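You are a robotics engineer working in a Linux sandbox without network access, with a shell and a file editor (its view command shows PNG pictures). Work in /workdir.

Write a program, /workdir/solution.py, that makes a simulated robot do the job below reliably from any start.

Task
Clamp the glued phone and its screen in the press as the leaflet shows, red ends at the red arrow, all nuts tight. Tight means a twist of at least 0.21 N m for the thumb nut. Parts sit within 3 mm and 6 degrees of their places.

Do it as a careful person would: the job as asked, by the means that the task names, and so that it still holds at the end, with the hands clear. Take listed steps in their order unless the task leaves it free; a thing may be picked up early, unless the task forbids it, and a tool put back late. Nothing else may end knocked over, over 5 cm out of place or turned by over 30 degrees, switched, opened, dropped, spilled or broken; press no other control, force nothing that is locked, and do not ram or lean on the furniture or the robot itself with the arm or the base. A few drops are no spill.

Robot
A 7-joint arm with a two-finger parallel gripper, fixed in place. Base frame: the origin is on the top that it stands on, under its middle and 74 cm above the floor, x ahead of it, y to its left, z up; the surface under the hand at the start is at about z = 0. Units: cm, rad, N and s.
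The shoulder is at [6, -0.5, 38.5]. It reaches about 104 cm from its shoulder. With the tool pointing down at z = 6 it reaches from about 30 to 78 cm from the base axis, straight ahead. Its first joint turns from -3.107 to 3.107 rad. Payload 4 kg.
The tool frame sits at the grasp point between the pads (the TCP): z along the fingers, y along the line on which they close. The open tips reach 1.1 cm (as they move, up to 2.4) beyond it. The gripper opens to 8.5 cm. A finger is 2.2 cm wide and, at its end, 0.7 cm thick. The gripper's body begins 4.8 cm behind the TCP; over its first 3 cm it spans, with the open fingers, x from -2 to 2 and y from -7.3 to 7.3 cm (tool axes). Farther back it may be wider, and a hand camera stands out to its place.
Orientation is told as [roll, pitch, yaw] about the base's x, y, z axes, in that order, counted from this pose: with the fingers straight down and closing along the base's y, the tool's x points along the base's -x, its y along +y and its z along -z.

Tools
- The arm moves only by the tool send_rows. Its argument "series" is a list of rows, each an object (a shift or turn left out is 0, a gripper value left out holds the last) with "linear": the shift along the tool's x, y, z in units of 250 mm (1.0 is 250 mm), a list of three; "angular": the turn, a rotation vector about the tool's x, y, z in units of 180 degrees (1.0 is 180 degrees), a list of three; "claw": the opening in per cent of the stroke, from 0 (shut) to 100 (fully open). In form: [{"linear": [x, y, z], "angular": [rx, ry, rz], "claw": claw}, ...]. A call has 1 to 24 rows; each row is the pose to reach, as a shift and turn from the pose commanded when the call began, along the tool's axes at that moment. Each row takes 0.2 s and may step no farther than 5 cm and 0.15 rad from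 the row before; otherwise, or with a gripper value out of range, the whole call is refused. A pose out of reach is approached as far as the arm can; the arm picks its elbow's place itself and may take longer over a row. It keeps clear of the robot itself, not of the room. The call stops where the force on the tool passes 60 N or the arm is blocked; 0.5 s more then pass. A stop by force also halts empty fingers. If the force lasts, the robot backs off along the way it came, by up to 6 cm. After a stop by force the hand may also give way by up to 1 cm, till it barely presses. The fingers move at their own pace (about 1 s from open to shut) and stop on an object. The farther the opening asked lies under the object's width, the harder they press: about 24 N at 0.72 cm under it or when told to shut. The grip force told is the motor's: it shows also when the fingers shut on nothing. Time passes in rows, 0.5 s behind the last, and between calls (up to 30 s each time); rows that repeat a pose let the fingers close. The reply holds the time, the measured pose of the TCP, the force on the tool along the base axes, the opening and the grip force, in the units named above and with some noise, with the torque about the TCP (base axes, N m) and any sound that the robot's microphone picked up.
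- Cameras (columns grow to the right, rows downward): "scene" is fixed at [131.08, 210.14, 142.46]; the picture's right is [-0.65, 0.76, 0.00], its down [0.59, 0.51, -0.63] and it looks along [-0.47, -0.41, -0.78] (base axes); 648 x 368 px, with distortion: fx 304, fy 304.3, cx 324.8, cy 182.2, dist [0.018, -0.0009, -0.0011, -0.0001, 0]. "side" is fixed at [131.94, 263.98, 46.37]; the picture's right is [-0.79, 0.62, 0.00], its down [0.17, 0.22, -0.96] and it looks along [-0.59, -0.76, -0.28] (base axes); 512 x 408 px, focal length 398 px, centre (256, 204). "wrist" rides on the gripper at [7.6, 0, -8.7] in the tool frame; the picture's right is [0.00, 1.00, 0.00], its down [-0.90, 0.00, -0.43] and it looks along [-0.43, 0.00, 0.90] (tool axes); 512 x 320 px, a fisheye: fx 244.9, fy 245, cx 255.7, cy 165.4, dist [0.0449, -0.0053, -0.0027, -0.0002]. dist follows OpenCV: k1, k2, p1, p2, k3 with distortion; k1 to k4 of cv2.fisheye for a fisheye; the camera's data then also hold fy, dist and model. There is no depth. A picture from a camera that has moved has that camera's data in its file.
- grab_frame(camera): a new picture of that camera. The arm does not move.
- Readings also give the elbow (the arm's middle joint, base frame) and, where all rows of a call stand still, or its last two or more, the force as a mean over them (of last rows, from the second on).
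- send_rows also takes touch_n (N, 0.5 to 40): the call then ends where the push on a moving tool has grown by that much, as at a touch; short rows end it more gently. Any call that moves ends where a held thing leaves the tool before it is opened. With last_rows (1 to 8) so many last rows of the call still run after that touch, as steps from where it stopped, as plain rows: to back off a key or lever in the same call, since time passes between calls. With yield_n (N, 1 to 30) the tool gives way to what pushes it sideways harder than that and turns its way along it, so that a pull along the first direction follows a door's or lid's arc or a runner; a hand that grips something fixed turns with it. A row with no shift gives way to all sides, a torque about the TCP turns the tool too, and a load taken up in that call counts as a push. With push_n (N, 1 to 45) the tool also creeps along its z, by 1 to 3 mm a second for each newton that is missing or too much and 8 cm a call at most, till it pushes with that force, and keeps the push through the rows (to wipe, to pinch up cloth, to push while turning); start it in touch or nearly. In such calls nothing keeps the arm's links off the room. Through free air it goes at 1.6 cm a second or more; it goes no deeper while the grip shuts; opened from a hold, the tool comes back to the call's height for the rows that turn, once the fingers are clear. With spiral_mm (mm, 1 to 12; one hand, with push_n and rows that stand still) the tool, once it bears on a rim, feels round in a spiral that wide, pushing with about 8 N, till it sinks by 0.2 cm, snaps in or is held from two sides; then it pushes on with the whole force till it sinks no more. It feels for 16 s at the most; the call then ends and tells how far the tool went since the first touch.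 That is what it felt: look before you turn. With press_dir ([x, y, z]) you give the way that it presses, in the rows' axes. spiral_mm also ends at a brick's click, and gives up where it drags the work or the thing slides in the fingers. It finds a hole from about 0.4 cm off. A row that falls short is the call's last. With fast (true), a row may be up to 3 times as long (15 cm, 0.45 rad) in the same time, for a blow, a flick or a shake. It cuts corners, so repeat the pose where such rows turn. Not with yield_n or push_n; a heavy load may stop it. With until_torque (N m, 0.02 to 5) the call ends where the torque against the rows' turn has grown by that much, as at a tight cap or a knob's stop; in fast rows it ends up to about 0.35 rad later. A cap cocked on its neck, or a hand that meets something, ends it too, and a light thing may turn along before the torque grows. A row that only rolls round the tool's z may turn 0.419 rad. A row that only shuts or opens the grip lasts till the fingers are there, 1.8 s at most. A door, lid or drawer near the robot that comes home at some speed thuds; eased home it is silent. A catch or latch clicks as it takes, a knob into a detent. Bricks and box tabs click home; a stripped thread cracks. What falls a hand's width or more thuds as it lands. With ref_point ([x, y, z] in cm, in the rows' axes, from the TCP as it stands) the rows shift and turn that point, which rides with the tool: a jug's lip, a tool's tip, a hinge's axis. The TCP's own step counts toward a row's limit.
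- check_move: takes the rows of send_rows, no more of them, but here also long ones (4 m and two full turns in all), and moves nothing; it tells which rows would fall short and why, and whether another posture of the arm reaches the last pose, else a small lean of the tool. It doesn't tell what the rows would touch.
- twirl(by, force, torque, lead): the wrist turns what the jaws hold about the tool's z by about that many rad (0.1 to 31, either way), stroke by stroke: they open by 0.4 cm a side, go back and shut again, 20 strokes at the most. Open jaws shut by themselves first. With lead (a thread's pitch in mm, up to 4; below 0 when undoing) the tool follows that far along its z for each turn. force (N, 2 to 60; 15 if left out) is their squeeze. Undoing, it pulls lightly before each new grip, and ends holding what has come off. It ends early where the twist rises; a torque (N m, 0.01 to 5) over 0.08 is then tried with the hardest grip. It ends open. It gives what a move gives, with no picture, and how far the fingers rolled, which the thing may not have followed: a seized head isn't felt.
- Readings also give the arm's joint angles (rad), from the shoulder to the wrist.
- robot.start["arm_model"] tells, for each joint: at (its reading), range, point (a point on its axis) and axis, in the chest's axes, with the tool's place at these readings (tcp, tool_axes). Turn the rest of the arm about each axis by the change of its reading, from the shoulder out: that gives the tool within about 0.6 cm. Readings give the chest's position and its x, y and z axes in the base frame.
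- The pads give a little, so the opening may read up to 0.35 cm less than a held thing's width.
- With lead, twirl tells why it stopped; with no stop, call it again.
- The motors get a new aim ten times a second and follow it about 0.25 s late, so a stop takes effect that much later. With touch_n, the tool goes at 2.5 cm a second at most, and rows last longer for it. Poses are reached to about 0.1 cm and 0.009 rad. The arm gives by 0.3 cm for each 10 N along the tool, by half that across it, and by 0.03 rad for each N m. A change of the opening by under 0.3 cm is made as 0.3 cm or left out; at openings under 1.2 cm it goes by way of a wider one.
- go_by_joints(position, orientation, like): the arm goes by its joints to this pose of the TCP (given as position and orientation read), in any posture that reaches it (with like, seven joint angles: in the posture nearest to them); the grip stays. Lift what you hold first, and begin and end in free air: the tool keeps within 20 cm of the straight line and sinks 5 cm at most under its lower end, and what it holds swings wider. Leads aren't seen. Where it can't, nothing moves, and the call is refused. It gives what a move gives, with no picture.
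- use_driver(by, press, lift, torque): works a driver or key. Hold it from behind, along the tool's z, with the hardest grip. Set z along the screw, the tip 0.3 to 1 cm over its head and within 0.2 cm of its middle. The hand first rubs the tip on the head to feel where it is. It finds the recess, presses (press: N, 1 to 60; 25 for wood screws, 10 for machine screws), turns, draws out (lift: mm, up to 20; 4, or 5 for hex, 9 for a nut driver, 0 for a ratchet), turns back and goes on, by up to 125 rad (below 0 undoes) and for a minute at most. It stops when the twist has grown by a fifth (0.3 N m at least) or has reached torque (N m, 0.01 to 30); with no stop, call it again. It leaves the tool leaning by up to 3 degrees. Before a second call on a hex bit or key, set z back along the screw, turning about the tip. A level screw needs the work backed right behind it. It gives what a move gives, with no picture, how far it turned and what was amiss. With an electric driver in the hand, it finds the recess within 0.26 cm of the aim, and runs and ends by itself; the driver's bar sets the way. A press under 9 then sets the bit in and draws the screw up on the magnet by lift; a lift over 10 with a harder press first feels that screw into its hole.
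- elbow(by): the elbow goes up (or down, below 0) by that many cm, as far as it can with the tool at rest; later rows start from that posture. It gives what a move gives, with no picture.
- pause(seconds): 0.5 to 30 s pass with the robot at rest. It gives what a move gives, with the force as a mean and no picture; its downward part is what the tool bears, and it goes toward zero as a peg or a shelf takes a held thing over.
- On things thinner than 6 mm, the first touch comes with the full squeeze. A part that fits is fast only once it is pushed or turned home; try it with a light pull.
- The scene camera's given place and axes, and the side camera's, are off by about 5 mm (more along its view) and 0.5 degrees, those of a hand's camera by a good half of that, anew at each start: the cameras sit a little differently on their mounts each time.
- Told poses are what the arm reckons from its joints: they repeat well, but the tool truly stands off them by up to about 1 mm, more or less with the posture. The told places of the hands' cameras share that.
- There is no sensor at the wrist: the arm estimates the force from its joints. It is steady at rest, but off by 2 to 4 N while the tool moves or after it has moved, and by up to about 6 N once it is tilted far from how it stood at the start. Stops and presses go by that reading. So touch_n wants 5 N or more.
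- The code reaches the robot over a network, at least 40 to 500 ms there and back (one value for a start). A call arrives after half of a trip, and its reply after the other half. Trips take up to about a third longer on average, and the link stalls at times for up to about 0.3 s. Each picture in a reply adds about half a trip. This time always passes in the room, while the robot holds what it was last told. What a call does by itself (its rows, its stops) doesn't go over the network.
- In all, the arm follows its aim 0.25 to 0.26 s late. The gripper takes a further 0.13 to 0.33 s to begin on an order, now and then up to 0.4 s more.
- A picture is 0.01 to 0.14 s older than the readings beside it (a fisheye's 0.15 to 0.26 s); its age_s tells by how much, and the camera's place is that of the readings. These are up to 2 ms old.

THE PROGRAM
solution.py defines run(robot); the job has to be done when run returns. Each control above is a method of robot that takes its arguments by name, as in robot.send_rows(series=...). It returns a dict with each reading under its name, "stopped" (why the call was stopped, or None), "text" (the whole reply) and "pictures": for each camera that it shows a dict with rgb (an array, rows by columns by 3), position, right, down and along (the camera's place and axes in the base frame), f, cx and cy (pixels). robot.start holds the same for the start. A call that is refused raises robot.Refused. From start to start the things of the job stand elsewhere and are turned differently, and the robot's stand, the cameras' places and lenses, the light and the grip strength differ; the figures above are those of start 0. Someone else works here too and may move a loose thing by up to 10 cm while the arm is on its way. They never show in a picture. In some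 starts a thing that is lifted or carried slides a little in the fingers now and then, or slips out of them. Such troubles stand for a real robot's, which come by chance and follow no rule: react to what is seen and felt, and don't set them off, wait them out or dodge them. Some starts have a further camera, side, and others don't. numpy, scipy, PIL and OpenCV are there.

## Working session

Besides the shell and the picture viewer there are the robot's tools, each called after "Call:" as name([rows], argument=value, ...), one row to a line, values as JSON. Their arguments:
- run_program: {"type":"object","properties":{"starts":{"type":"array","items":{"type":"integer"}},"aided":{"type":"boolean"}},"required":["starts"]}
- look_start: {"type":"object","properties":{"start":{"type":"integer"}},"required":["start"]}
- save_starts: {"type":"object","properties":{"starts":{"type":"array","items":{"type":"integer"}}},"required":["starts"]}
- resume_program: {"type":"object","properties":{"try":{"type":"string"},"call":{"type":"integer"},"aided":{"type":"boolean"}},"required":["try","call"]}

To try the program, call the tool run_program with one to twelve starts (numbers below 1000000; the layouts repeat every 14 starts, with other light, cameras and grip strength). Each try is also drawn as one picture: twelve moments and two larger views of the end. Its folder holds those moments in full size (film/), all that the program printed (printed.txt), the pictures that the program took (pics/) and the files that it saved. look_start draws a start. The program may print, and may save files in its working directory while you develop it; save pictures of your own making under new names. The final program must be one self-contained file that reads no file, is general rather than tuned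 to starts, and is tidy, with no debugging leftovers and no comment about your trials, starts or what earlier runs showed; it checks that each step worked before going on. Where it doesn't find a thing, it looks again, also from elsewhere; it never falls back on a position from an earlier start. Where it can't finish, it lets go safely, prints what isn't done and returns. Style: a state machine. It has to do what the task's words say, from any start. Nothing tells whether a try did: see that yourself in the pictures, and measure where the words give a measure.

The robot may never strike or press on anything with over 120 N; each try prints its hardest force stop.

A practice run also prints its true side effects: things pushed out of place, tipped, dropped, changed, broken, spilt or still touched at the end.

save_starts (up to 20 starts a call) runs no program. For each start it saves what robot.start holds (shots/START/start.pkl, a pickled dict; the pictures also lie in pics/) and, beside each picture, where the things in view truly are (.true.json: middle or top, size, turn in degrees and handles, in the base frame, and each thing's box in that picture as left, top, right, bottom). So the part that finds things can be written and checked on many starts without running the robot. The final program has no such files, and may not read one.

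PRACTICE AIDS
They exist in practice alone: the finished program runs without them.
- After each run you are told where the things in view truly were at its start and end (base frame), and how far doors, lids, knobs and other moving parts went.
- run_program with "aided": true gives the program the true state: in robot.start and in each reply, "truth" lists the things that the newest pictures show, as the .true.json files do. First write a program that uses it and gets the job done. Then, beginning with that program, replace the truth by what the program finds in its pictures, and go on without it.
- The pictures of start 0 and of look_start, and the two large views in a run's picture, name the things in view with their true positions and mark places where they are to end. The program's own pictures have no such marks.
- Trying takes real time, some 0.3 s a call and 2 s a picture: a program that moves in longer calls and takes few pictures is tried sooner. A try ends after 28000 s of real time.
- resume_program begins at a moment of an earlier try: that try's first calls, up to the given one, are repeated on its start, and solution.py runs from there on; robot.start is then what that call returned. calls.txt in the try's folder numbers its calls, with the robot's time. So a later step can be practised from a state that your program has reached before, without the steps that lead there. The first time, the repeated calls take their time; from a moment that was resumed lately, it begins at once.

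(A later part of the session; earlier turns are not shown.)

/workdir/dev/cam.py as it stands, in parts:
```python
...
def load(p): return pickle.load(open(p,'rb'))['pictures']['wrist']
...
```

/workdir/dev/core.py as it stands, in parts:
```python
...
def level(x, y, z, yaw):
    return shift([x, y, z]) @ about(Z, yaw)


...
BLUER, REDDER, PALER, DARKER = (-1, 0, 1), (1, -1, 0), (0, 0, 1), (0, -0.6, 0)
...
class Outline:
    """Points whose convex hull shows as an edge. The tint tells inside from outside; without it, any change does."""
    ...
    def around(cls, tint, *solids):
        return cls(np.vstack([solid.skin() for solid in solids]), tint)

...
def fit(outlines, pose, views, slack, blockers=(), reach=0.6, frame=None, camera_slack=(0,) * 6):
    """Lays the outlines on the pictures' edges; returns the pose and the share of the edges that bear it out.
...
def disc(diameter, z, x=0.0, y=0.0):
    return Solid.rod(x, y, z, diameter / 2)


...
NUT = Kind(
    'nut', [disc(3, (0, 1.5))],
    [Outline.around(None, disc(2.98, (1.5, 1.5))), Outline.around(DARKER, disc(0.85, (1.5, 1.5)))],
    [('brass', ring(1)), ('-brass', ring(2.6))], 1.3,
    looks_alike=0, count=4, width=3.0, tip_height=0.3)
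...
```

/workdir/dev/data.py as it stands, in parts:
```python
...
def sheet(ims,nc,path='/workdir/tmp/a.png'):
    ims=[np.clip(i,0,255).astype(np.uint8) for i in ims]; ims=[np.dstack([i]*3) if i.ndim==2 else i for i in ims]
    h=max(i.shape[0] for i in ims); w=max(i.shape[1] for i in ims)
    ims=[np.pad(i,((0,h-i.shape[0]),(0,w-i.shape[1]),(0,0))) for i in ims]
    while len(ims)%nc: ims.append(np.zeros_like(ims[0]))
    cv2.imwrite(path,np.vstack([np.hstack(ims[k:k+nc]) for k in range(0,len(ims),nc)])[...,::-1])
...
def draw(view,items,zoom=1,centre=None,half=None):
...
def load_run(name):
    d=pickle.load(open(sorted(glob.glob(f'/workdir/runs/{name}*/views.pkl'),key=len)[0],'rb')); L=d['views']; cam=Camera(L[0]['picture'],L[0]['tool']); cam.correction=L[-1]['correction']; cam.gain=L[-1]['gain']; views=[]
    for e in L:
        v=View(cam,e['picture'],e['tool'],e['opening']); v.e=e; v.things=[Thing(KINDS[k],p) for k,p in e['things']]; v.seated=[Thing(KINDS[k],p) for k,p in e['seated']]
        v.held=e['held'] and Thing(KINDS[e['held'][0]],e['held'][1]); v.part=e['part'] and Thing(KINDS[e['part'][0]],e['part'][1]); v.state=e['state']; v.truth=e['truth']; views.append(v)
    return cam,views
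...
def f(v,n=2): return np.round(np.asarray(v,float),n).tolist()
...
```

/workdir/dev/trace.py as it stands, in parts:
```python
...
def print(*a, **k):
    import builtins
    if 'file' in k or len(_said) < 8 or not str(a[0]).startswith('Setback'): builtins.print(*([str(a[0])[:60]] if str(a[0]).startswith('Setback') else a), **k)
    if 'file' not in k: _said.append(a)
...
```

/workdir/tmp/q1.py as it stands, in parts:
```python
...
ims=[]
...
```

Call:
run_program(starts=[56,57,58,59,60,61,62,63,64,65,66,67], aided=true)

```text
start 56: the program ran to its end; ended at 2427 s after 861 calls; force stops 0; side effects: none; picture: runs/024_start56/film.png
truly, at the start (base frame, cm): press base middle [42.2, 27.0, 4.1], turned 155.0 degrees; silicone pad middle [77.2, 18.4, 0.5], turned -71.0 degrees; glued phone middle [63.9, 40.1, 1.6], turned -144.0 degrees; new screen middle [76.4, 49.1, 1.3], turned -144.0 degrees; silicone pad middle [59.8, 8.4, 0.5], turned -173.0 degrees; clear press plate middle [44.6, -15.0, 1.9], turned -143.0 degrees; stop peg middle [27.4, -3.6, 1.9], turned -179.0 degrees; stop peg middle [58.7, -7.5, 1.9], turned -164.0 degrees; stop peg middle [32.8, 19.2, 1.9], turned -171.0 degrees; stop peg middle [61.5, 21.9, 1.9], turned -136.0 degrees; stop peg middle [73.2, 8.9, 1.9], turned -46.0 degrees; stop peg middle [32.6, -7.8, 1.9], turned 136.0 degrees; spring bush middle [31.5, -24.8, 0.7], turned 8.0 degrees; spring bush middle [28.7, 10.7, 0.7], turned -165.0 degrees; spring bush middle [21.4, -2.2, 0.7], turned 137.0 degrees; spring bush middle [28.8, -15.8, 0.7], turned -162.0 degrees
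truly, at the end (base frame, cm): press base middle [42.1, 27.1, 4.1], turned 155.0 degrees; silicone pad middle [42.1, 27.0, 3.9], turned -25.0 degrees; glued phone middle [42.2, 27.0, 2.8], turned 156.0 degrees; new screen middle [42.1, 27.0, 3.2], turned 155.0 degrees; silicone pad middle [42.2, 27.1, 1.9], turned 156.0 degrees; clear press plate middle [42.1, 27.0, 6.3], turned -25.0 degrees; stop peg middle [40.1, 32.1, 2.3], turned 172.0 degrees; stop peg middle [48.5, 24.1, 2.3], turned 141.0 degrees; stop peg middle [47.4, 28.7, 2.3], turned -60.0 degrees; stop peg middle [35.8, 30.0, 2.3], turned -130.0 degrees; stop peg middle [37.0, 25.3, 2.3], turned -161.0 degrees; stop peg middle [44.2, 21.9, 2.3], turned 52.0 degrees; spring bush middle [52.2, 27.3, 6.1], turned 103.0 degrees; spring bush middle [48.4, 19.2, 6.1], turned 109.0 degrees; spring bush middle [32.1, 26.7, 6.1], turned -124.0 degrees; thumb nut middle [35.8, 34.9, 7.5], turned 123.0 degrees
Done: the press is assembled and all four nuts are tight.

start 57: the program ran to its end; ended at 2276 s after 1078 calls; force stops 0; side effects: none; picture: runs/024_start57/film.png
truly, at the start (base frame, cm): press base middle [47.6, 22.7, 4.1], turned -135.0 degrees; silicone pad middle [77.2, 49.1, 1.4], turned -36.0 degrees; glued phone middle [54.4, 51.7, 1.6], turned -149.0 degrees; new screen middle [67.7, 59.5, 1.3], turned -149.0 degrees; silicone pad middle [64.0, 37.3, 1.1], turned -100.0 degrees; clear press plate middle [35.2, -11.5, 1.9], turned -39.0 degrees; stop peg middle [37.2, 42.0, 1.9], turned 144.0 degrees; stop peg middle [36.0, 28.2, 1.9], turned -3.0 degrees; stop peg middle [58.1, 11.5, 1.9], turned 56.0 degrees; stop peg middle [40.4, 31.3, 1.9], turned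 126.0 degrees; stop peg middle [35.9, 2.8, 1.9], turned 49.0 degrees; stop peg middle [15.2, 8.2, 1.9], turned -96.0 degrees; spring bush middle [32.3, 34.5, 0.7], turned -113.0 degrees; spring bush middle [26.4, 19.6, 0.7], turned -129.0 degrees; spring bush middle [56.4, 5.4, 0.7], turned 132.0 degrees; spring bush middle [23.9, 1.3, 0.7], turned 22.0 degrees
truly, at the end (base frame, cm): press base middle [47.6, 22.7, 4.1], turned -135.0 degrees; silicone pad middle [47.7, 22.7, 3.9], turned -135.0 degrees; glued phone middle [47.7, 22.8, 2.8], turned -135.0 degrees; new screen middle [47.6, 22.7, 3.3], turned -136.0 degrees; silicone pad middle [47.6, 22.7, 1.9], turned -135.0 degrees; clear press plate middle [47.6, 22.8, 6.3], turned 45.0 degrees; stop peg middle [42.6, 17.8, 2.3], turned 71.0 degrees; stop peg middle [47.4, 17.2, 2.3], turned -48.0 degrees; stop peg middle [52.6, 27.6, 2.3], turned -128.0 degrees; stop peg middle [53.1, 22.8, 2.3], turned -100.0 degrees; stop peg middle [42.2, 22.5, 2.3], turned 172.0 degrees; spring bush middle [44.4, 13.2, 6.1], turned 157.0 degrees; spring bush middle [38.1, 19.6, 6.1], turned 7.0 degrees; thumb nut middle [44.3, 13.2, 7.6], turned -119.0 degrees; thumb nut middle [37.4, 1.0, 0.8], turned 22.0 degrees; stop stand middle [29.0, 9.2, 0.8], turned -135.0 degrees
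Setback: the held thing left the tool; the commanded pose is
Setback: stopped in row 11: the held thing left the tool; th
Setback: the bush is not where it was.
Setback: stopped in row 8: the held thing left the tool; the
Setback: the nut is not where it was.
Setback: the nut is not where it was.
Setback: the nut is not where it was.
Setback: the nut is not where it was.
Not done: putting in a nut, putting in a nut, tightening the nuts, the final check.

start 58: the program ran to its end; ended at 3088 s after 1074 calls; force stops 0; side effects: none; picture: runs/024_start58/film.png
truly, at the start (base frame, cm): press base middle [53.4, 17.1, 4.1], turned -133.0 degrees; silicone pad middle [81.6, 19.8, 0.5], turned 63.0 degrees; glued phone middle [64.7, 38.3, 1.6], turned -148.0 degrees; new screen middle [91.0, 42.0, 0.9], turned 53.0 degrees; silicone pad middle [69.4, 30.7, 1.7], turned -148.0 degrees; clear press plate middle [28.3, -19.1, 1.9], turned -130.0 degrees; stop peg middle [48.6, 26.5, 1.9], turned -142.0 degrees; stop peg middle [25.8, -1.4, 1.9], turned -145.0 degrees; stop peg middle [64.7, -0.6, 1.9], turned 50.0 degrees; stop peg middle [55.6, 4.7, 1.9], turned 124.0 degrees; stop peg middle [44.0, -12.0, 1.9], turned 77.0 degrees; stop peg middle [45.6, 0.5, 1.9], turned 163.0 degrees; spring bush middle [67.9, 1.2, 0.7], turned -127.0 degrees; spring bush middle [14.1, -6.8, 0.7], turned 62.0 degrees; spring bush middle [39.0, 16.7, 0.7], turned 30.0 degrees; spring bush middle [53.1, -9.9, 0.7], turned -106.0 degrees
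truly, at the end (base frame, cm): press base middle [53.3, 17.2, 4.1], turned -133.0 degrees; silicone pad middle [53.1, 17.2, 3.9], turned -133.0 degrees; glued phone middle [53.4, 17.1, 2.8], turned -134.0 degrees; new screen middle [53.2, 17.2, 3.2], turned -133.0 degrees; silicone pad middle [53.4, 17.2, 1.9], turned -134.0 degrees; clear press plate middle [53.2, 17.1, 6.3], turned -133.0 degrees; stop peg middle [48.5, 12.1, 2.3], turned 40.0 degrees; stop peg middle [47.9, 16.9, 2.3], turned 171.0 degrees; stop peg middle [58.9, 17.5, 2.3], turned -98.0 degrees; stop peg middle [58.2, 22.3, 2.3], turned -43.0 degrees; stop peg middle [53.3, 22.7, 2.3], turned 180.0 degrees; stop peg middle [53.3, 11.7, 2.3], turned 122.0 degrees; spring bush middle [56.2, 26.8, 6.1], turned -110.0 degrees; thumb nut middle [43.9, 13.7, 7.5], turned -150.0 degrees; thumb nut middle [50.4, 7.5, 7.5], turned -2.0 degrees; thumb nut middle [56.3, 26.8, 7.5], turned -155.0 degrees
Setback: the fingers missed the screen.
Setback: the fingers missed the screen.
Setback: the held thing left the tool; the commanded pose is
Setback: the held thing left the tool; the commanded pose is
Setback: the fingers missed the screen.
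Setback: the fingers missed the screen.
Done: the press is assembled and all four nuts are tight.

start 59: the program ran to its end; ended at 2720 s after 1009 calls; force stops 0; side effects: none; picture: runs/024_start59/film.png
truly, at the start (base frame, cm): press base middle [37.0, 27.0, 4.1], turned 0.0 degrees; silicone pad middle [-0.2, 43.4, 1.5], turned -128.0 degrees; glued phone middle [20.8, 9.3, 0.4], turned 4.0 degrees; new screen middle [-0.2, 30.6, 1.3], turned 2.0 degrees; silicone pad middle [16.9, 42.1, 1.7], turned -168.0 degrees; clear press plate middle [69.8, 43.2, 1.9], turned 83.0 degrees; stop peg middle [35.2, 15.3, 1.9], turned 84.0 degrees; stop peg middle [60.1, 38.7, 1.9], turned -124.0 degrees; stop peg middle [71.5, 22.1, 1.9], turned -144.0 degrees; stop peg middle [76.7, 18.1, 1.9], turned -102.0 degrees; stop peg middle [50.2, 16.3, 1.9], turned 117.0 degrees; spring bush middle [54.4, 6.9, 0.7], turned -15.0 degrees; spring bush middle [69.5, 27.4, 0.7], turned 14.0 degrees; spring bush middle [49.5, 36.4, 0.7], turned 107.0 degrees; spring bush middle [41.2, 13.7, 0.7], turned 14.0 degrees; thumb nut middle [27.8, 38.6, 0.8], turned 27.0 degrees
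truly, at the end (base frame, cm): press base middle [37.0, 27.0, 4.1], turned 0.0 degrees; silicone pad middle [37.0, 27.1, 1.9], turned -1.0 degrees; glued phone middle [37.0, 27.0, 2.8], turned 0.0 degrees; new screen middle [37.0, 27.0, 3.2], turned 0.0 degrees; silicone pad middle [37.1, 27.0, 3.9], turned 180.0 degrees; clear press plate middle [37.0, 27.1, 6.3], turned 180.0 degrees; stop peg middle [41.0, 30.7, 2.3], turned 44.0 degrees; stop peg middle [41.0, 23.3, 2.3], turned 153.0 degrees; stop peg middle [44.0, 27.0, 2.3], turned 161.0 degrees; stop peg middle [33.0, 23.2, 2.3], turned 156.0 degrees; stop peg middle [33.0, 30.7, 2.3], turned -87.0 degrees; stop peg middle [30.0, 27.0, 2.3], turned 117.0 degrees; spring bush middle [45.9, 22.5, 6.1], turned 58.0 degrees; spring bush middle [28.0, 31.5, 6.1], turned 39.0 degrees; thumb nut middle [46.0, 31.5, 7.5], turned -169.0 degrees; thumb nut middle [28.0, 31.5, 7.5], turned 97.0 degrees
Setback: stopped in row 7: the held thing left the tool; the
Setback: the held thing left the tool; the commanded pose is
Setback: the fingers missed the bush.
Done: the press is assembled and all four nuts are tight.

start 60: the program ran to its end; ended at 2648 s after 925 calls; force stops 0; side effects: none; picture: runs/024_start60/film.png
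truly, at the start (base frame, cm): press base middle [31.2, 18.4, 4.1], turned -127.0 degrees; silicone pad middle [-3.9, 47.0, 0.5], turned 62.0 degrees; glued phone middle [10.7, 23.5, 1.6], turned 0.0 degrees; new screen middle [-4.7, 23.6, 1.3], turned 0.0 degrees; silicone pad middle [10.8, 39.7, 1.2], turned -54.0 degrees; clear press plate middle [69.6, 43.3, 1.9], turned -28.0 degrees; stop peg middle [43.1, 41.3, 1.9], turned -154.0 degrees; stop peg middle [36.1, 46.4, 1.9], turned 106.0 degrees; spring bush middle [51.4, 32.0, 0.7], turned 133.0 degrees; spring bush middle [67.5, 24.6, 0.7], turned 36.0 degrees; spring bush middle [62.7, 26.6, 0.7], turned -37.0 degrees; thumb nut middle [17.4, 46.2, 0.8], turned -46.0 degrees; thumb nut middle [27.9, 37.1, 0.8], turned 161.0 degrees; thumb nut middle [23.2, 46.8, 0.8], turned -58.0 degrees; thumb nut middle [34.0, 42.0, 0.8], turned 17.0 degrees; press leaflet middle [32.8, 60.8, 13.3], turned -2.0 degrees
truly, at the end (base frame, cm): press base middle [33.4, 22.3, 4.1], turned -127.0 degrees; silicone pad middle [33.4, 22.3, 1.9], turned 53.0 degrees; glued phone middle [33.4, 22.4, 2.8], turned -127.0 degrees; new screen middle [33.4, 22.4, 3.2], turned -127.0 degrees; silicone pad middle [33.4, 22.3, 3.9], turned -127.0 degrees; clear press plate middle [33.4, 22.5, 6.3], turned -127.0 degrees; stop peg middle [28.0, 21.4, 2.3], turned 67.0 degrees; stop peg middle [32.8, 27.8, 2.3], turned 155.0 degrees; stop peg middle [38.8, 23.2, 2.3], turned -124.0 degrees; stop peg middle [29.2, 16.8, 2.3], turned -145.0 degrees; stop peg middle [33.9, 16.8, 2.3], turned -179.0 degrees; stop peg middle [37.7, 27.9, 2.3], turned -70.0 degrees; spring bush middle [31.5, 12.4, 6.1], turned 20.0 degrees; spring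 bush middle [42.4, 26.8, 6.1], turned -105.0 degrees; thumb nut middle [35.3, 32.2, 7.5], turned 59.0 degrees; thumb nut middle [24.4, 17.9, 7.5], turned 7.0 degrees
Done: the press is assembled and all four nuts are tight.

start 61: the program ran to its end; ended at 2766 s after 981 calls; force stops 0; side effects: none; picture: runs/024_start61/film.png
truly, at the start (base frame, cm): press base middle [38.2, 5.4, 4.1], turned -32.0 degrees; silicone pad middle [58.9, 22.8, 1.7], turned 42.0 degrees; glued phone middle [41.1, 29.0, 1.0], turned -28.0 degrees; new screen middle [58.8, 36.3, 1.3], turned -130.0 degrees; silicone pad middle [70.6, 11.6, 0.5], turned 163.0 degrees; clear press plate middle [25.8, -31.9, 1.9], turned -143.0 degrees; stop peg middle [33.7, -13.8, 1.9], turned 69.0 degrees; stop peg middle [13.9, -6.8, 1.9], turned 38.0 degrees; stop peg middle [16.0, -26.9, 1.9], turned -174.0 degrees; stop peg middle [20.3, 8.0, 1.9], turned 67.0 degrees; stop peg middle [49.5, -16.7, 1.9], turned -15.0 degrees; spring bush middle [38.3, -11.3, 0.7], turned -110.0 degrees; spring bush middle [39.2, -25.0, 0.7], turned -38.0 degrees; thumb nut middle [52.7, -3.6, 0.8], turned 115.0 degrees; thumb nut middle [56.0, -8.2, 0.8], turned 9.0 degrees; thumb nut middle [45.2, -21.4, 0.8], turned -140.0 degrees
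truly, at the end (base frame, cm): press base middle [40.4, 7.0, 4.1], turned -28.0 degrees; silicone pad middle [40.4, 7.1, 1.9], turned -29.0 degrees; glued phone middle [40.2, 7.0, 2.8], turned -28.0 degrees; new screen middle [40.3, 6.9, 3.2], turned -29.0 degrees; silicone pad middle [40.3, 6.9, 3.9], turned -28.0 degrees; clear press plate middle [40.5, 7.0, 6.3], turned -28.0 degrees; stop peg middle [35.1, 5.6, 2.3], turned -1.0 degrees; stop peg middle [42.1, 1.8, 2.3], turned 70.0 degrees; stop peg middle [45.6, 8.4, 2.3], turned 108.0 degrees; stop peg middle [38.6, 12.2, 2.3], turned 8.0 degrees; stop peg middle [46.5, 3.7, 2.3], turned -148.0 degrees; stop peg middle [34.2, 10.3, 2.3], turned 5.0 degrees; spring bush middle [50.5, 6.7, 6.1], turned -128.0 degrees; spring bush middle [46.1, -1.2, 6.1], turned 38.0 degrees; thumb nut middle [30.3, 7.3, 7.5], turned -89.0 degrees; thumb nut middle [34.6, 15.2, 7.5], turned -7.0 degrees
Setback: stopped in row 10: the held thing left the tool; th
Setback: it turns too hard, or the strokes slip, at about 0.
Done: the press is assembled and all four nuts are tight.

start 62: the program ran to its end; ended at 2876 s after 973 calls; force stops 0; side effects: none; picture: runs/024_start62/film.png
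truly, at the start (base frame, cm): press base middle [37.5, -2.0, 4.1], turned -148.0 degrees; silicone pad middle [22.9, 32.1, 1.4], turned 8.0 degrees; glued phone middle [22.4, 11.3, 1.6], turned -51.0 degrees; new screen middle [12.7, 23.2, 1.3], turned -51.0 degrees; silicone pad middle [36.7, 23.7, 0.8], turned -164.0 degrees; clear press plate middle [70.7, -12.5, 1.9], turned -50.0 degrees; stop peg middle [51.5, -7.4, 1.9], turned 123.0 degrees; stop peg middle [29.3, -20.9, 1.9], turned -1.0 degrees; stop peg middle [43.5, -15.7, 1.9], turned -10.0 degrees; stop peg middle [45.0, -32.3, 1.9], turned -9.0 degrees; stop peg middle [42.6, -22.7, 1.9], turned 56.0 degrees; stop peg middle [34.3, -19.6, 1.9], turned -5.0 degrees; spring bush middle [63.3, -27.3, 0.7], turned -73.0 degrees; spring bush middle [67.9, -36.6, 0.7], turned 65.0 degrees; spring bush middle [59.8, -15.5, 0.7], turned 42.0 degrees; spring bush middle [66.4, -31.9, 0.7], turned -170.0 degrees
truly, at the end (base frame, cm): press base middle [40.1, -5.0, 4.1], turned -148.0 degrees; silicone pad middle [40.0, -4.9, 3.9], turned 32.0 degrees; glued phone middle [40.1, -4.9, 2.8], turned -148.0 degrees; new screen middle [40.2, -4.8, 3.2], turned -147.0 degrees; silicone pad middle [40.2, -5.0, 1.9], turned -148.0 degrees; clear press plate middle [40.2, -5.0, 6.3], turned 32.0 degrees; stop peg middle [34.7, -3.9, 2.3], turned 21.0 degrees; stop peg middle [38.7, -10.2, 2.3], turned 65.0 degrees; stop peg middle [34.2, -8.7, 2.3], turned 137.0 degrees; stop peg middle [41.5, 0.4, 2.3], turned -136.0 degrees; stop peg middle [45.5, -6.0, 2.3], turned 26.0 degrees; spring bush middle [50.1, -4.0, 6.1], turned 11.0 degrees; thumb nut middle [30.1, -5.9, 7.5], turned -153.0 degrees; thumb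 nut middle [34.9, -13.6, 7.5], turned 13.0 degrees; thumb nut middle [50.1, -4.0, 7.5], turned -84.0 degrees; thumb nut middle [45.4, 3.6, 7.5], turned 2.0 degrees
Setback: stopped in row 8: the held thing left the tool; the
Done: the press is assembled and all four nuts are tight.

start 63: the program ran to its end; ended at 2444 s after 895 calls; force stops 0; side effects: none; picture: runs/024_start63/film.png
truly, at the start (base frame, cm): press base middle [35.9, 13.9, 4.1], turned -100.0 degrees; silicone pad middle [-1.2, 40.9, 1.3], turned 99.0 degrees; glued phone middle [13.7, 32.1, 1.6], turned -79.0 degrees; new screen middle [-11.8, 35.8, 1.0], turned -21.0 degrees; silicone pad middle [45.7, 45.8, 0.5], turned -162.0 degrees; clear press plate middle [68.2, 35.4, 1.9], turned -2.0 degrees; stop peg middle [28.5, 32.2, 1.9], turned 153.0 degrees; stop peg middle [37.4, 31.4, 1.9], turned -73.0 degrees; stop peg middle [62.9, 55.1, 1.9], turned 154.0 degrees; stop peg middle [41.8, 38.3, 1.9], turned 174.0 degrees; stop peg middle [24.4, 35.3, 1.9], turned -40.0 degrees; stop peg middle [47.1, 15.7, 1.9], turned -122.0 degrees; spring bush middle [71.6, 22.5, 0.7], turned 63.0 degrees; spring bush middle [54.7, 13.6, 0.7], turned -7.0 degrees; spring bush middle [77.8, 3.0, 0.7], turned -170.0 degrees; spring bush middle [47.2, 26.4, 0.7], turned 113.0 degrees
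truly, at the end (base frame, cm): press base middle [37.4, 14.2, 4.1], turned -99.0 degrees; silicone pad middle [37.4, 14.3, 1.9], turned -99.0 degrees; glued phone middle [37.4, 14.3, 2.8], turned -100.0 degrees; new screen middle [37.4, 14.3, 3.2], turned -99.0 degrees; silicone pad middle [37.3, 14.3, 3.9], turned -99.0 degrees; clear press plate middle [37.5, 14.3, 6.3], turned 81.0 degrees; stop peg middle [41.7, 17.6, 2.3], turned 99.0 degrees; stop peg middle [38.4, 21.2, 2.3], turned -178.0 degrees; stop peg middle [33.1, 10.8, 2.3], turned -20.0 degrees; stop peg middle [34.3, 18.7, 2.3], turned -17.0 degrees; stop peg middle [40.4, 9.7, 2.3], turned -94.0 degrees; stop peg middle [36.3, 7.3, 2.3], turned 157.0 degrees; spring bush middle [43.3, 22.4, 6.1], turned -111.0 degrees; spring bush middle [40.4, 4.7, 6.1], turned -92.0 degrees; spring bush middle [31.5, 6.1, 6.1], turned -163.0 degrees; thumb nut middle [40.4, 4.6, 7.5], turned 92.0 degrees
Done: the press is assembled and all four nuts are tight.

start 64: the program ran to its end; ended at 2655 s after 953 calls; force stops 0; side effects: none; picture: runs/024_start64/film.png
truly, at the start (base frame, cm): press base middle [30.7, 28.5, 4.1], turned 2.0 degrees; silicone pad middle [23.6, 1.5, 0.5], turned 113.0 degrees; glued phone middle [6.0, 25.0, 1.6], turned -6.0 degrees; new screen middle [-12.1, 33.2, 1.3], turned -6.0 degrees; silicone pad middle [-0.8, 42.6, 1.1], turned 83.0 degrees; clear press plate middle [71.8, 45.8, 1.9], turned -165.0 degrees; stop peg middle [76.3, 8.5, 1.9], turned 158.0 degrees; stop peg middle [74.1, 18.6, 1.9], turned 146.0 degrees; stop peg middle [51.2, 41.6, 1.9], turned 67.0 degrees; stop peg middle [21.5, 13.5, 1.9], turned -73.0 degrees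; stop peg middle [73.9, 32.5, 1.9], turned 107.0 degrees; stop peg middle [35.2, 17.4, 1.9], turned 166.0 degrees; spring bush middle [54.4, 0.5, 0.7], turned -51.0 degrees; spring bush middle [63.8, 13.5, 0.7], turned -122.0 degrees; spring bush middle [55.1, 43.7, 0.7], turned -58.0 degrees; spring bush middle [68.8, 17.3, 0.7], turned -147.0 degrees
truly, at the end (base frame, cm): press base middle [30.7, 28.5, 4.1], turned 2.0 degrees; silicone pad middle [30.8, 28.5, 3.9], turned -178.0 degrees; glued phone middle [30.7, 28.5, 2.8], turned 2.0 degrees; new screen middle [30.8, 28.5, 3.2], turned 2.0 degrees; silicone pad middle [30.7, 28.6, 1.9], turned 2.0 degrees; clear press plate middle [30.8, 28.5, 6.3], turned 2.0 degrees; stop peg middle [34.6, 32.4, 2.3], turned 71.0 degrees; stop peg middle [26.9, 24.7, 2.3], turned 59.0 degrees; stop peg middle [23.7, 28.3, 2.3], turned 155.0 degrees; stop peg middle [34.8, 24.9, 2.3], turned -152.0 degrees; stop peg middle [26.6, 32.1, 2.3], turned 20.0 degrees; stop peg middle [37.7, 28.7, 2.3], turned -161.0 degrees; spring bush middle [39.9, 24.4, 6.1], turned -103.0 degrees; thumb nut middle [39.6, 33.3, 7.5], turned -104.0 degrees; thumb nut middle [21.9, 23.7, 7.5], turned 56.0 degrees; thumb nut middle [39.9, 24.3, 7.5], turned 35.0 degrees
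Setback: the peg has left the fingers.
Setback: the held thing left the tool; the commanded pose is
Done: the press is assembled and all four nuts are tight.

start 65: the program ran to its end; ended at 2394 s after 867 calls; force stops 0; side effects: none; picture: runs/024_start65/film.png
truly, at the start (base frame, cm): press base middle [41.7, 29.1, 4.1], turned -17.0 degrees; silicone pad middle [81.9, 40.0, 1.4], turned 104.0 degrees; glued phone middle [60.5, 34.1, 1.2], turned -60.0 degrees; new screen middle [76.1, 52.4, 1.3], turned -151.0 degrees; silicone pad middle [63.0, -2.9, 0.5], turned -127.0 degrees; clear press plate middle [42.0, -12.6, 1.9], turned -135.0 degrees; stop peg middle [34.4, 14.2, 1.9], turned 49.0 degrees; stop peg middle [51.3, 13.0, 1.9], turned 115.0 degrees; stop peg middle [56.5, -12.5, 1.9], turned 84.0 degrees; stop peg middle [51.8, -15.4, 1.9], turned 1.0 degrees; stop peg middle [19.6, 12.5, 1.9], turned 67.0 degrees; stop peg middle [24.0, 10.9, 1.9], turned -51.0 degrees; spring bush middle [27.5, -22.2, 0.7], turned 120.0 degrees; spring bush middle [29.4, -6.5, 0.7], turned -172.0 degrees; spring bush middle [54.5, 10.5, 0.7], turned 3.0 degrees; spring bush middle [17.4, -0.5, 0.7], turned 150.0 degrees
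truly, at the end (base frame, cm): press base middle [41.7, 29.1, 4.1], turned -17.0 degrees; silicone pad middle [41.6, 29.1, 3.9], turned 162.0 degrees; new screen middle [41.7, 29.1, 3.2], turned -18.0 degrees; silicone pad middle [41.7, 29.1, 1.9], turned 162.0 degrees; clear press plate middle [41.6, 29.1, 6.3], turned -17.0 degrees; stop peg middle [46.6, 31.5, 2.3], turned -13.0 degrees; stop peg middle [48.3, 27.0, 2.3], turned 68.0 degrees; stop peg middle [36.7, 26.8, 2.3], turned 21.0 degrees; stop peg middle [35.0, 31.2, 2.3], turned -31.0 degrees; stop peg middle [44.4, 24.3, 2.3], turned 5.0 degrees; stop peg middle [39.0, 33.9, 2.3], turned -78.0 degrees; spring bush middle [34.3, 36.1, 6.1], turned 143.0 degrees; thumb nut middle [34.4, 36.1, 7.5], turned 149.0 degrees; thumb nut middle [48.9, 22.1, 7.5], turned -141.0 degrees; thumb nut middle [51.6, 30.7, 7.5], turned -13.0 degrees; stop stand middle [36.1, 2.1, 0.8], turned -135.0 degrees
Done: the press is assembled and all four nuts are tight.

start 66: the program ran to its end; ended at 2450 s after 898 calls; force stops 0; side effects: none; picture: runs/024_start66/film.png
truly, at the start (base frame, cm): press base middle [31.6, 25.9, 4.1], turned 3.0 degrees; silicone pad middle [-15.8, 46.8, 1.2], turned 151.0 degrees; glued phone middle [15.9, 11.9, 0.4], turned 5.0 degrees; new screen middle [-9.1, 31.9, 1.3], turned -9.0 degrees; silicone pad middle [3.9, 45.7, 1.2], turned -97.0 degrees; clear press plate middle [60.5, 39.1, 1.9], turned 7.0 degrees; stop peg middle [67.4, 17.2, 1.9], turned 173.0 degrees; stop peg middle [51.9, 5.7, 1.9], turned -117.0 degrees; stop peg middle [32.6, 38.2, 1.9], turned -78.0 degrees; stop peg middle [59.8, 17.1, 1.9], turned -147.0 degrees; stop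 peg middle [25.9, 7.3, 1.9], turned -165.0 degrees; stop peg middle [44.0, 6.5, 1.9], turned 19.0 degrees; spring bush middle [42.2, 10.7, 0.7], turned 75.0 degrees; spring bush middle [71.2, 15.7, 0.7], turned 86.0 degrees; spring bush middle [72.0, 27.1, 0.7], turned -140.0 degrees; spring bush middle [77.5, 32.9, 0.7], turned 30.0 degrees
truly, at the end (base frame, cm): press base middle [31.6, 25.9, 4.1], turned 3.0 degrees; silicone pad middle [31.6, 26.0, 3.9], turned -177.0 degrees; glued phone middle [31.6, 25.9, 2.8], turned 3.0 degrees; new screen middle [31.6, 25.9, 3.2], turned 3.0 degrees; silicone pad middle [31.6, 26.0, 1.9], turned 3.0 degrees; clear press plate middle [31.6, 25.9, 6.3], turned 2.0 degrees; stop peg middle [27.4, 29.5, 2.3], turned 85.0 degrees; stop peg middle [38.5, 26.3, 2.3], turned -143.0 degrees; stop peg middle [24.6, 25.5, 2.3], turned -74.0 degrees; stop peg middle [27.8, 22.0, 2.3], turned 126.0 degrees; stop peg middle [35.7, 22.4, 2.3], turned 138.0 degrees; stop peg middle [35.3, 29.9, 2.3], turned 36.0 degrees; spring bush middle [22.8, 21.0, 6.1], turned 47.0 degrees; spring bush middle [40.3, 30.8, 6.1], turned 148.0 degrees; spring bush middle [40.8, 22.0, 6.1], turned -52.0 degrees; thumb nut middle [40.3, 30.9, 7.5], turned -135.0 degrees
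Setback: the plate does not go down to its seat.
Setback: the bush does not go down to its seat.
Done: the press is assembled and all four nuts are tight.

start 67: the program ran to its end; ended at 2513 s after 911 calls; force stops 0; side effects: none; picture: runs/024_start67/film.png
truly, at the start (base frame, cm): press base middle [49.4, 15.6, 4.1], turned -139.0 degrees; silicone pad middle [95.3, 27.8, 1.2], turned 142.0 degrees; glued phone middle [56.0, 38.4, 0.4], turned 23.0 degrees; new screen middle [85.3, 40.1, 1.3], turned -146.0 degrees; silicone pad middle [70.3, 25.2, 1.7], turned 125.0 degrees; clear press plate middle [37.7, -23.6, 1.9], turned 51.0 degrees; stop peg middle [65.2, 4.7, 1.9], turned -15.0 degrees; stop peg middle [27.3, -18.6, 1.9], turned 68.0 degrees; stop peg middle [67.5, 1.9, 1.9], turned 18.0 degrees; stop peg middle [37.9, 18.6, 1.9], turned 98.0 degrees; stop peg middle [43.9, -9.7, 1.9], turned 40.0 degrees; stop peg middle [24.7, -21.2, 1.9], turned -102.0 degrees; spring bush middle [29.2, 18.1, 0.7], turned -43.0 degrees; spring bush middle [55.4, -10.8, 0.7], turned -51.0 degrees; spring bush middle [24.8, -3.4, 0.7], turned 83.0 degrees; spring bush middle [17.5, -4.6, 0.7], turned -179.0 degrees
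truly, at the end (base frame, cm): press base middle [49.4, 15.6, 4.1], turned -139.0 degrees; silicone pad middle [49.4, 15.5, 3.9], turned 42.0 degrees; glued phone middle [49.5, 15.7, 2.8], turned -139.0 degrees; new screen middle [49.4, 15.6, 3.2], turned -139.0 degrees; silicone pad middle [49.5, 15.6, 1.9], turned -138.0 degrees; clear press plate middle [49.5, 15.7, 6.3], turned -138.0 degrees; stop peg middle [50.0, 21.1, 2.3], turned -123.0 degrees; stop peg middle [54.9, 15.5, 2.3], turned 125.0 degrees; stop peg middle [48.9, 10.2, 2.3], turned -165.0 degrees; stop peg middle [44.2, 11.0, 2.3], turned -12.0 degrees; stop peg middle [54.7, 20.3, 2.3], turned -143.0 degrees; stop peg middle [44.0, 15.8, 2.3], turned -31.0 degrees; spring bush middle [45.7, 6.3, 6.1], turned -46.0 degrees; spring bush middle [53.2, 24.9, 6.1], turned -100.0 degrees; spring bush middle [59.2, 18.2, 6.1], turned -44.0 degrees; thumb nut middle [59.2, 18.2, 7.5], turned -78.0 degrees
Setback: the held thing left the tool; the commanded pose is
Done: the press is assembled and all four nuts are tight.
```

```bash
cd /workdir; grep -n "AFTER_SETBACK" runs/024_start57/log.txt | cut -c1-110 | head -12; L=$(grep -n "nut is not where" runs/024_start57/log.txt | head -1 | cut -d: -f1); sed -n "$((L-32)),$((L+28))p" runs/024_start57/log.txt | cut -c1-190 | sed 's/; the commanded.*//'
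```

```text
102:AFTER_SETBACK #127 peg left 17 (361s) the held thing left the tool; the commanded pose is now the measured
358:AFTER_SETBACK #364 phone left 12 (682s) stopped in row 11: the held thing left the tool; the commanded pos
553:AFTER_SETBACK #549 bush left 8 (971s) the bush is not where it was
803:AFTER_SETBACK #776 nut left 2 (1924s) stopped in row 8: the held thing left the tool; the commanded pose i
819:AFTER_SETBACK #796 nut left 2 (1952s) the nut is not where it was
835:AFTER_SETBACK #816 nut left 2 (1972s) the nut is not where it was
851:AFTER_SETBACK #836 nut left 2 (1993s) the nut is not where it was
867:AFTER_SETBACK #856 nut left 2 (2013s) the nut is not where it was
883:AFTER_SETBACK #876 nut left 2 (2036s) the nut is not where it was
899:AFTER_SETBACK #896 nut left 2 (2058s) the nut is not where it was
915:AFTER_SETBACK #916 nut left 2 (2081s) the nut is not where it was
931:AFTER_SETBACK #936 nut left 2 (2104s) the nut is not where it was
  fit nut v177x1 s=0.79 d=[-0.0, -0.0, -0.63] r=[0.0, 0.0, -0.0] z=6.91 err [0.0, -0.06, 0.06] yaw 0.0 tilt 0.0/0
  fit nut v177x1 s=0.79 d=[0.01, 0.01, 0.1] r=[0.0, 0.0, -0.0] z=6.88 err [0.01, -0.05, 0.03] yaw 0.0 tilt 0.0/0
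  #762 send_rows  t 1703 [44.55, 13.23, 12.4] F [-0.0, -1.0, -2.0] g 0.2 op 4.16 
CHOOSE #762 nut left 2 (1908s)
  move cost 0.4 at [39.1, 0.1, 2.6] lean 0 q [-0.7, 0.9, -1.1, 2.2, 1.2, 0.8, -0.4] 
TAKE #762 nut left 2 (1911s)
  #763 send_rows {'claw': 58} t 1707 [44.54, 13.26, 12.39] F [-0.0, -1.0, -2.0] g 0.2 op 4.88 
  fit nut v178x1 s=1.00 d=[-0.01, 0.12, -0.0] r=[0.0, 0.0, 0.1] z=-0.01 err [-0.01, 0.01, -0.06] yaw 0.0 tilt 0.0/0
  fit nut v178x1 s=1.00 d=[-0.0, -0.0, -0.0] r=[0.0, 0.0, 0.1] z=-0.01 err [-0.01, 0.01, -0.06] yaw 0.0 tilt 0.0/0
  #770 send_rows {'touch_n': 10} t 1720 [39.12, 0.2, 7.02] F [-0.0, -2.0, 1.0] g 0.0 op 4.88 
  fit nut v179x1 s=0.74 d=[0.01, 0.01, -0.0] r=[0.0, 0.0, 0.2] z=-0.01 err [0.0, 0.02, -0.06] yaw 0.0 tilt 0.0/0
  fit nut v179x2 s=0.86 d=[-0.01, -0.01, -0.01] r=[0.0, 0.0, 1.0] z=-0.02 err [-0.0, 0.01, -0.07] yaw 0.0 tilt 0.0/0
  #773 send_rows {'touch_n': 10} t 1723 [39.11, 0.25, 4.28] F [-2.0, -0.0, 0.0] g 0.2 op 4.88 
  #774 send_rows {'touch_n': 8} t 1725 [39.04, 0.2, 2.54] F [0.0, -2.0, -2.0] g 0.1 op 4.88 
  #775 send_rows {'claw': 23} t 1727 [39.02, 0.2, 2.61] F [0.0, 1.0, -1.0] g 38.0 op 2.76 
  #776 send_rows  t 1729 [39.11, 0.16, 9.77] F [-1.0, -2.0, -1.0] g 1.1 op 2.0 stopped in row 8: the held thing left the tool
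AFTER_SETBACK #776 nut left 2 (1924s) stopped in row 8: the held thing left the tool
RECOVER #776 nut left 2 (1924s)
  #777 send_rows {'claw': 58} t 1730 [39.12, 0.15, 9.79] F [-0.0, -2.0, -1.0] g 0.1 op 4.88 
  #778 send_rows  t 1732 [39.15, 0.13, 13.56] F [1.0, -1.0, -0.0] g 0.1 op 4.88 
CHOOSE #778 nut left 2 (1925s)
EXAMINE #778 nut left 2 (1925s)
  things [('nut', [37.4, 1.0, 0.7], 0, 'err [0.02, -0.0, -0.07] yaw 0.0 tilt 0.0/180')]
  missing {} walls 3 seated 17 
CHOOSE #789 nut left 2 (1941s)
  move cost 0.4 at [37.4, 1.0, 2.6] lean 0 q [-0.7, 0.9, -1.1, 2.3, 1.2, 0.8, -1.2] 
TAKE #789 nut left 2 (1943s)
  #790 send_rows {'claw': 58} t 1760 [39.52, 1.3, 15.89] F [-1.0, -1.0, -1.0] g 0.2 op 4.88 
  fit nut v183x1 s=0.76 d=[0.1, 0.06, -0.0] r=[0.0, 0.0, 0.1] z=-0.03 err [0.12, 0.06, -0.08] yaw 0.0 tilt 0.0/180
  fit nut v183x1 s=0.76 d=[-0.0, 0.0, -0.0] r=[0.0, 0.0, 0.1] z=-0.03 err [0.12, 0.06, -0.08] yaw 0.0 tilt 0.0/180
  #794 send_rows {'touch_n': 10} t 1770 [37.55, 1.12, 7.0] F [0.0, -2.0, -2.0] g 0.0 op 4.88 
  fit nut v184x1 s=0.41 d=[0.35, -0.01, -0.0] r=[0.0, 0.0, 0.3] z=-0.03 err [0.47, 0.05, -0.08] yaw 0.0 tilt 0.0/180
AFTER_SETBACK #796 nut left 2 (1952s) the nut is not where it was
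RECOVER #796 nut left 2 (1952s)
  #797 send_rows {'claw': 58} t 1772 [37.54, 1.12, 7.0] F [0.0, -1.0, -1.0] g 0.0 op 4.88 
  #798 send_rows  t 1774 [37.39, 0.93, 13.6] F [2.0, -1.0, 0.0] g 0.0 op 4.88 
CHOOSE #798 nut left 2 (1954s)
EXAMINE #798 nut left 2 (1954s)
  things []
  missing {} walls 3 seated 17 
CHOOSE #809 nut left 2 (1964s)
  move cost 0.4 at [37.4, 1.0, 2.6] lean 0 q [-0.7, 0.9, -1.1, 2.3, 1.2, 0.8, -1.2] 
TAKE #809 nut left 2 (1966s)
  #810 send_rows {'claw': 58} t 1796 [37.78, 2.14, 15.95] F [1.0, -2.0, -2.0] g 0.1 op 4.88 
  fit nut v188x1 s=0.77 d=[0.08, 0.05, -0.0] r=[0.0, 0.0, 0.2] z=-0.06 err [0.1, 0.05, -0.11] yaw 0.0 tilt 0.0/180
  fit nut v188x1 s=0.77 d=[-0.0, 0.0, -0.0] r=[0.0, 0.0, 0.2] z=-0.06 err [0.1, 0.05, -0.11] yaw 0.0 tilt 0.0/180
  #814 send_rows {'touch_n': 10} t 1806 [37.43, 0.98, 7.01] F [-0.0, -1.0, -1.0] g 0.0 op 4.88 
  fit nut v189x1 s=0.37 d=[0.34, -0.01, -0.0] r=[0.0, 0.0, 0.0] z=-0.06 err [0.44, 0.04, -0.11] yaw 0.0 tilt 0.0/180
AFTER_SETBACK #816 nut left 2 (1972s) the nut is not where it was
RECOVER #816 nut left 2 (1972s)
  #817 send_rows {'claw': 58} t 1808 [37.42, 0.97, 7.02] F [0.0, -2.0, -1.0] g 0.0 op 4.88 
  #818 send_rows  t 1810 [37.46, 1.09, 13.57] F [0.0, -1.0, -1.0] g 0.1 op 4.88 
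CHOOSE #818 nut left 2 (1974s)
EXAMINE #818 nut left 2 (1974s)
  things []
  missing {} walls 3 seated 17 
CHOOSE #829 nut left 2 (1984s)
  move cost 0.4 at [37.4, 1.0, 2.5] lean 0 q [-0.7, 0.9, -1.1, 2.3, 1.2, 0.8, -1.2] 
TAKE #829 nut left 2 (1986s)
  #830 send_rows {'claw': 58} t 1832 [37.78, 2.16, 15.98] F [1.0, -0.0, -2.0] g 0.2 op 4.88 
  fit nut v193x1 s=0.79 d=[0.06, 0.09, -0.0] r=[0.0, 0.0, 0.1] z=-0.09 err [0.11, 0.05, -0.14] yaw 0.0 tilt 0.0/180
```

```bash
cd /workdir && cat > tmp/q6.py <<'EOF'
from data import *
cam,V=load_run('024_start57'); ims=[]
for i in (178,179,183,184):
    v=V[i]; ims.append(draw(v,[(NUT.outlines,v.part.pose)],380,v.part.middle,3.5))
for i in (178,179,183,184):
    v=V[i]; ims.append(draw(v,[],380,v.part.middle,3.5))
sheet(ims,4)
EOF
./py tmp/q6.py
```

```text
(no output)
```

View /workdir/tmp/a.png

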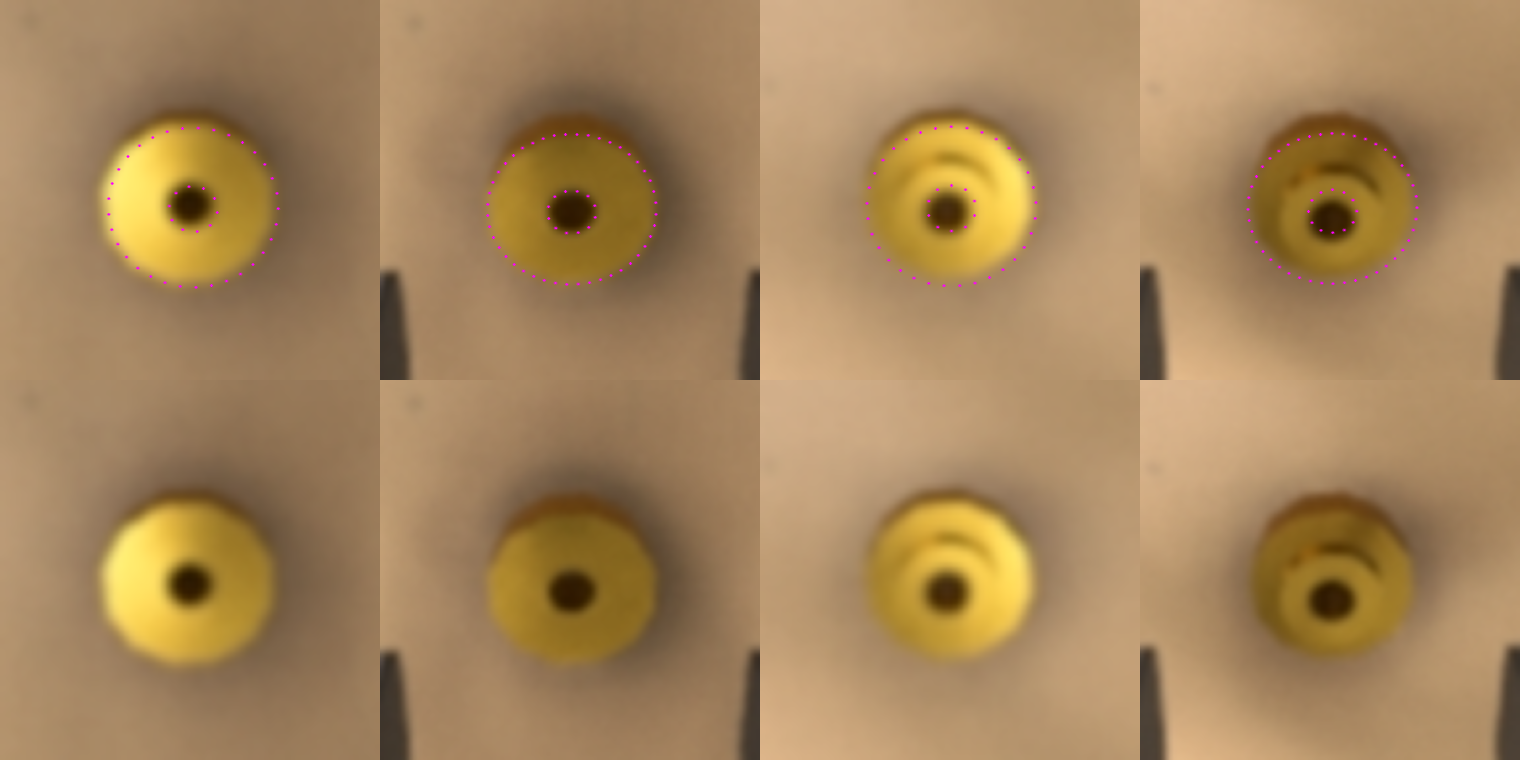

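```bash
cd /workdir && cat > tmp/q7.py <<'EOF'
from data import *
for run in sorted(glob.glob('/workdir/runs/0[12][0-9]_start*')):
    if not os.path.exists(run+'/views.pkl'): continue
    L=pickle.load(open(run+'/views.pkl','rb'))['views']; out={}
    for i,e in enumerate(L):
        for t in e['truth'] or []:
            if t['name'] in('thumb nut','spring bush','stop peg','silicone pad','glued phone','new screen','clear press plate') and t['tilt']>(60 if t['name']=='thumb nut' else 120): out.setdefault((t['name'],int(round(t['tilt']/30)*30)),[]).append(i)
    if out: print(os.path.basename(run),{k:(v[0],v[-1]) for k,v in out.items()})
L=pickle.load(open('/workdir/runs/024_start57/views.pkl','rb'))['views']
print([t for t in L[183]['truth'] if t['name']=='thumb nut'])
print([t for t in L[178]['truth'] if t['name']=='thumb nut'])
EOF
./py tmp/q7.py
```

```text
019_start24 {('spring bush', 180): (124, 211)}
020_start15 {('silicone pad', 180): (16, 66)}
023_start47 {('spring bush', 180): (130, 205)}
024_start57 {('thumb nut', 180): (180, 254)}
[{'name': 'thumb nut', 'centre': [44.3, 13.2, 7.6], 'size': [3.0, 3.0, 1.5], 'yaw': -119.0, 'tilt': 0, 'foot_top_z': [6.8, 8.3]}, {'name': 'thumb nut', 'centre': [37.4, 1.0, 0.8], 'size': [3.0, 3.0, 1.5], 'yaw': 22.0, 'tilt': 180, 'foot_top_z': [0.0, 1.5]}]
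[{'name': 'thumb nut', 'centre': [44.3, 13.2, 7.6], 'size': [3.0, 3.0, 1.5], 'yaw': -119.0, 'tilt': 0, 'foot_top_z': [6.8, 8.3]}, {'name': 'thumb nut', 'centre': [39.1, 0.2, 0.8], 'size': [3.0, 3.0, 1.5], 'yaw': 122.0, 'tilt': 0, 'foot_top_z': [0.0, 1.5]}]
```

```bash
cd /workdir && cat > tmp/q8.py <<'EOF'
from data import *
cam,V=load_run('024_start57')
pose=level(37.42,1.0,0,0)
for i in (183,184,189):
  v=V[i]; best=[]
  hole=[Outline.around(DARKER, disc(0.85, (1.5, 1.5)))]
  p,s=fit(hole,pose,[v],(1,1,0.001,0,0,0),reach=.5)
  for h in (0.9,1.0,1.1,1.2,1.3):
    for d in (1.6,1.7,1.8,1.9,2.0):
        o=[Outline.around(None, disc(2.98, (h,h))),Outline.around(None, disc(d, (1.5,1.5)))]+hole
        q,s=fit(o,p,[v],(0.05,0.05,0.001,0,0,0),reach=.2); best.append((round(s,2),h,d))
  print(i,f(p[:3,3]),sorted(best)[::-1][:6])
ims=[]
for i in (180,181,182,184): 
    v=V[i]; ims.append(draw(v,[],380,np.array([37.42,1,.75]),3))
for i in (176,177,178,179):
    v=V[i]; ims.append(draw(v,[],380,np.array([44.3,13.2,7]) if i<178 else np.array([39.1,.2,.8]),3))
sheet(ims,4)
EOF
./py tmp/q8.py; ls runs/024_start57/film | head -20
```

```text
183 [37.33, 1.06, -0.0] [(0.76, 1.2, 1.6), (0.76, 1.1, 1.6), (0.76, 1.0, 1.7), (0.76, 1.0, 1.6), (0.76, 0.9, 1.7), (0.75, 1.1, 1.7)]
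184 [37.35, 1.07, -0.0] [(0.65, 1.0, 1.8), (0.65, 1.0, 1.7), (0.65, 0.9, 1.8), (0.65, 0.9, 1.7), (0.64, 1.1, 1.8), (0.64, 1.0, 1.9)]
189 [37.31, 1.06, -0.0] [(0.64, 1.1, 1.8), (0.64, 1.0, 1.7), (0.63, 1.0, 1.8), (0.63, 0.9, 1.8), (0.63, 0.9, 1.7), (0.62, 0.9, 1.9)]
00_0s.png
01_56s.png
02_142s.png
03_204s.png
04_318s.png
05_492s.png
06_758s.png
07_986s.png
08_1217s.png
09_1488s.png
10_1886s.png
11_2276s.png
```

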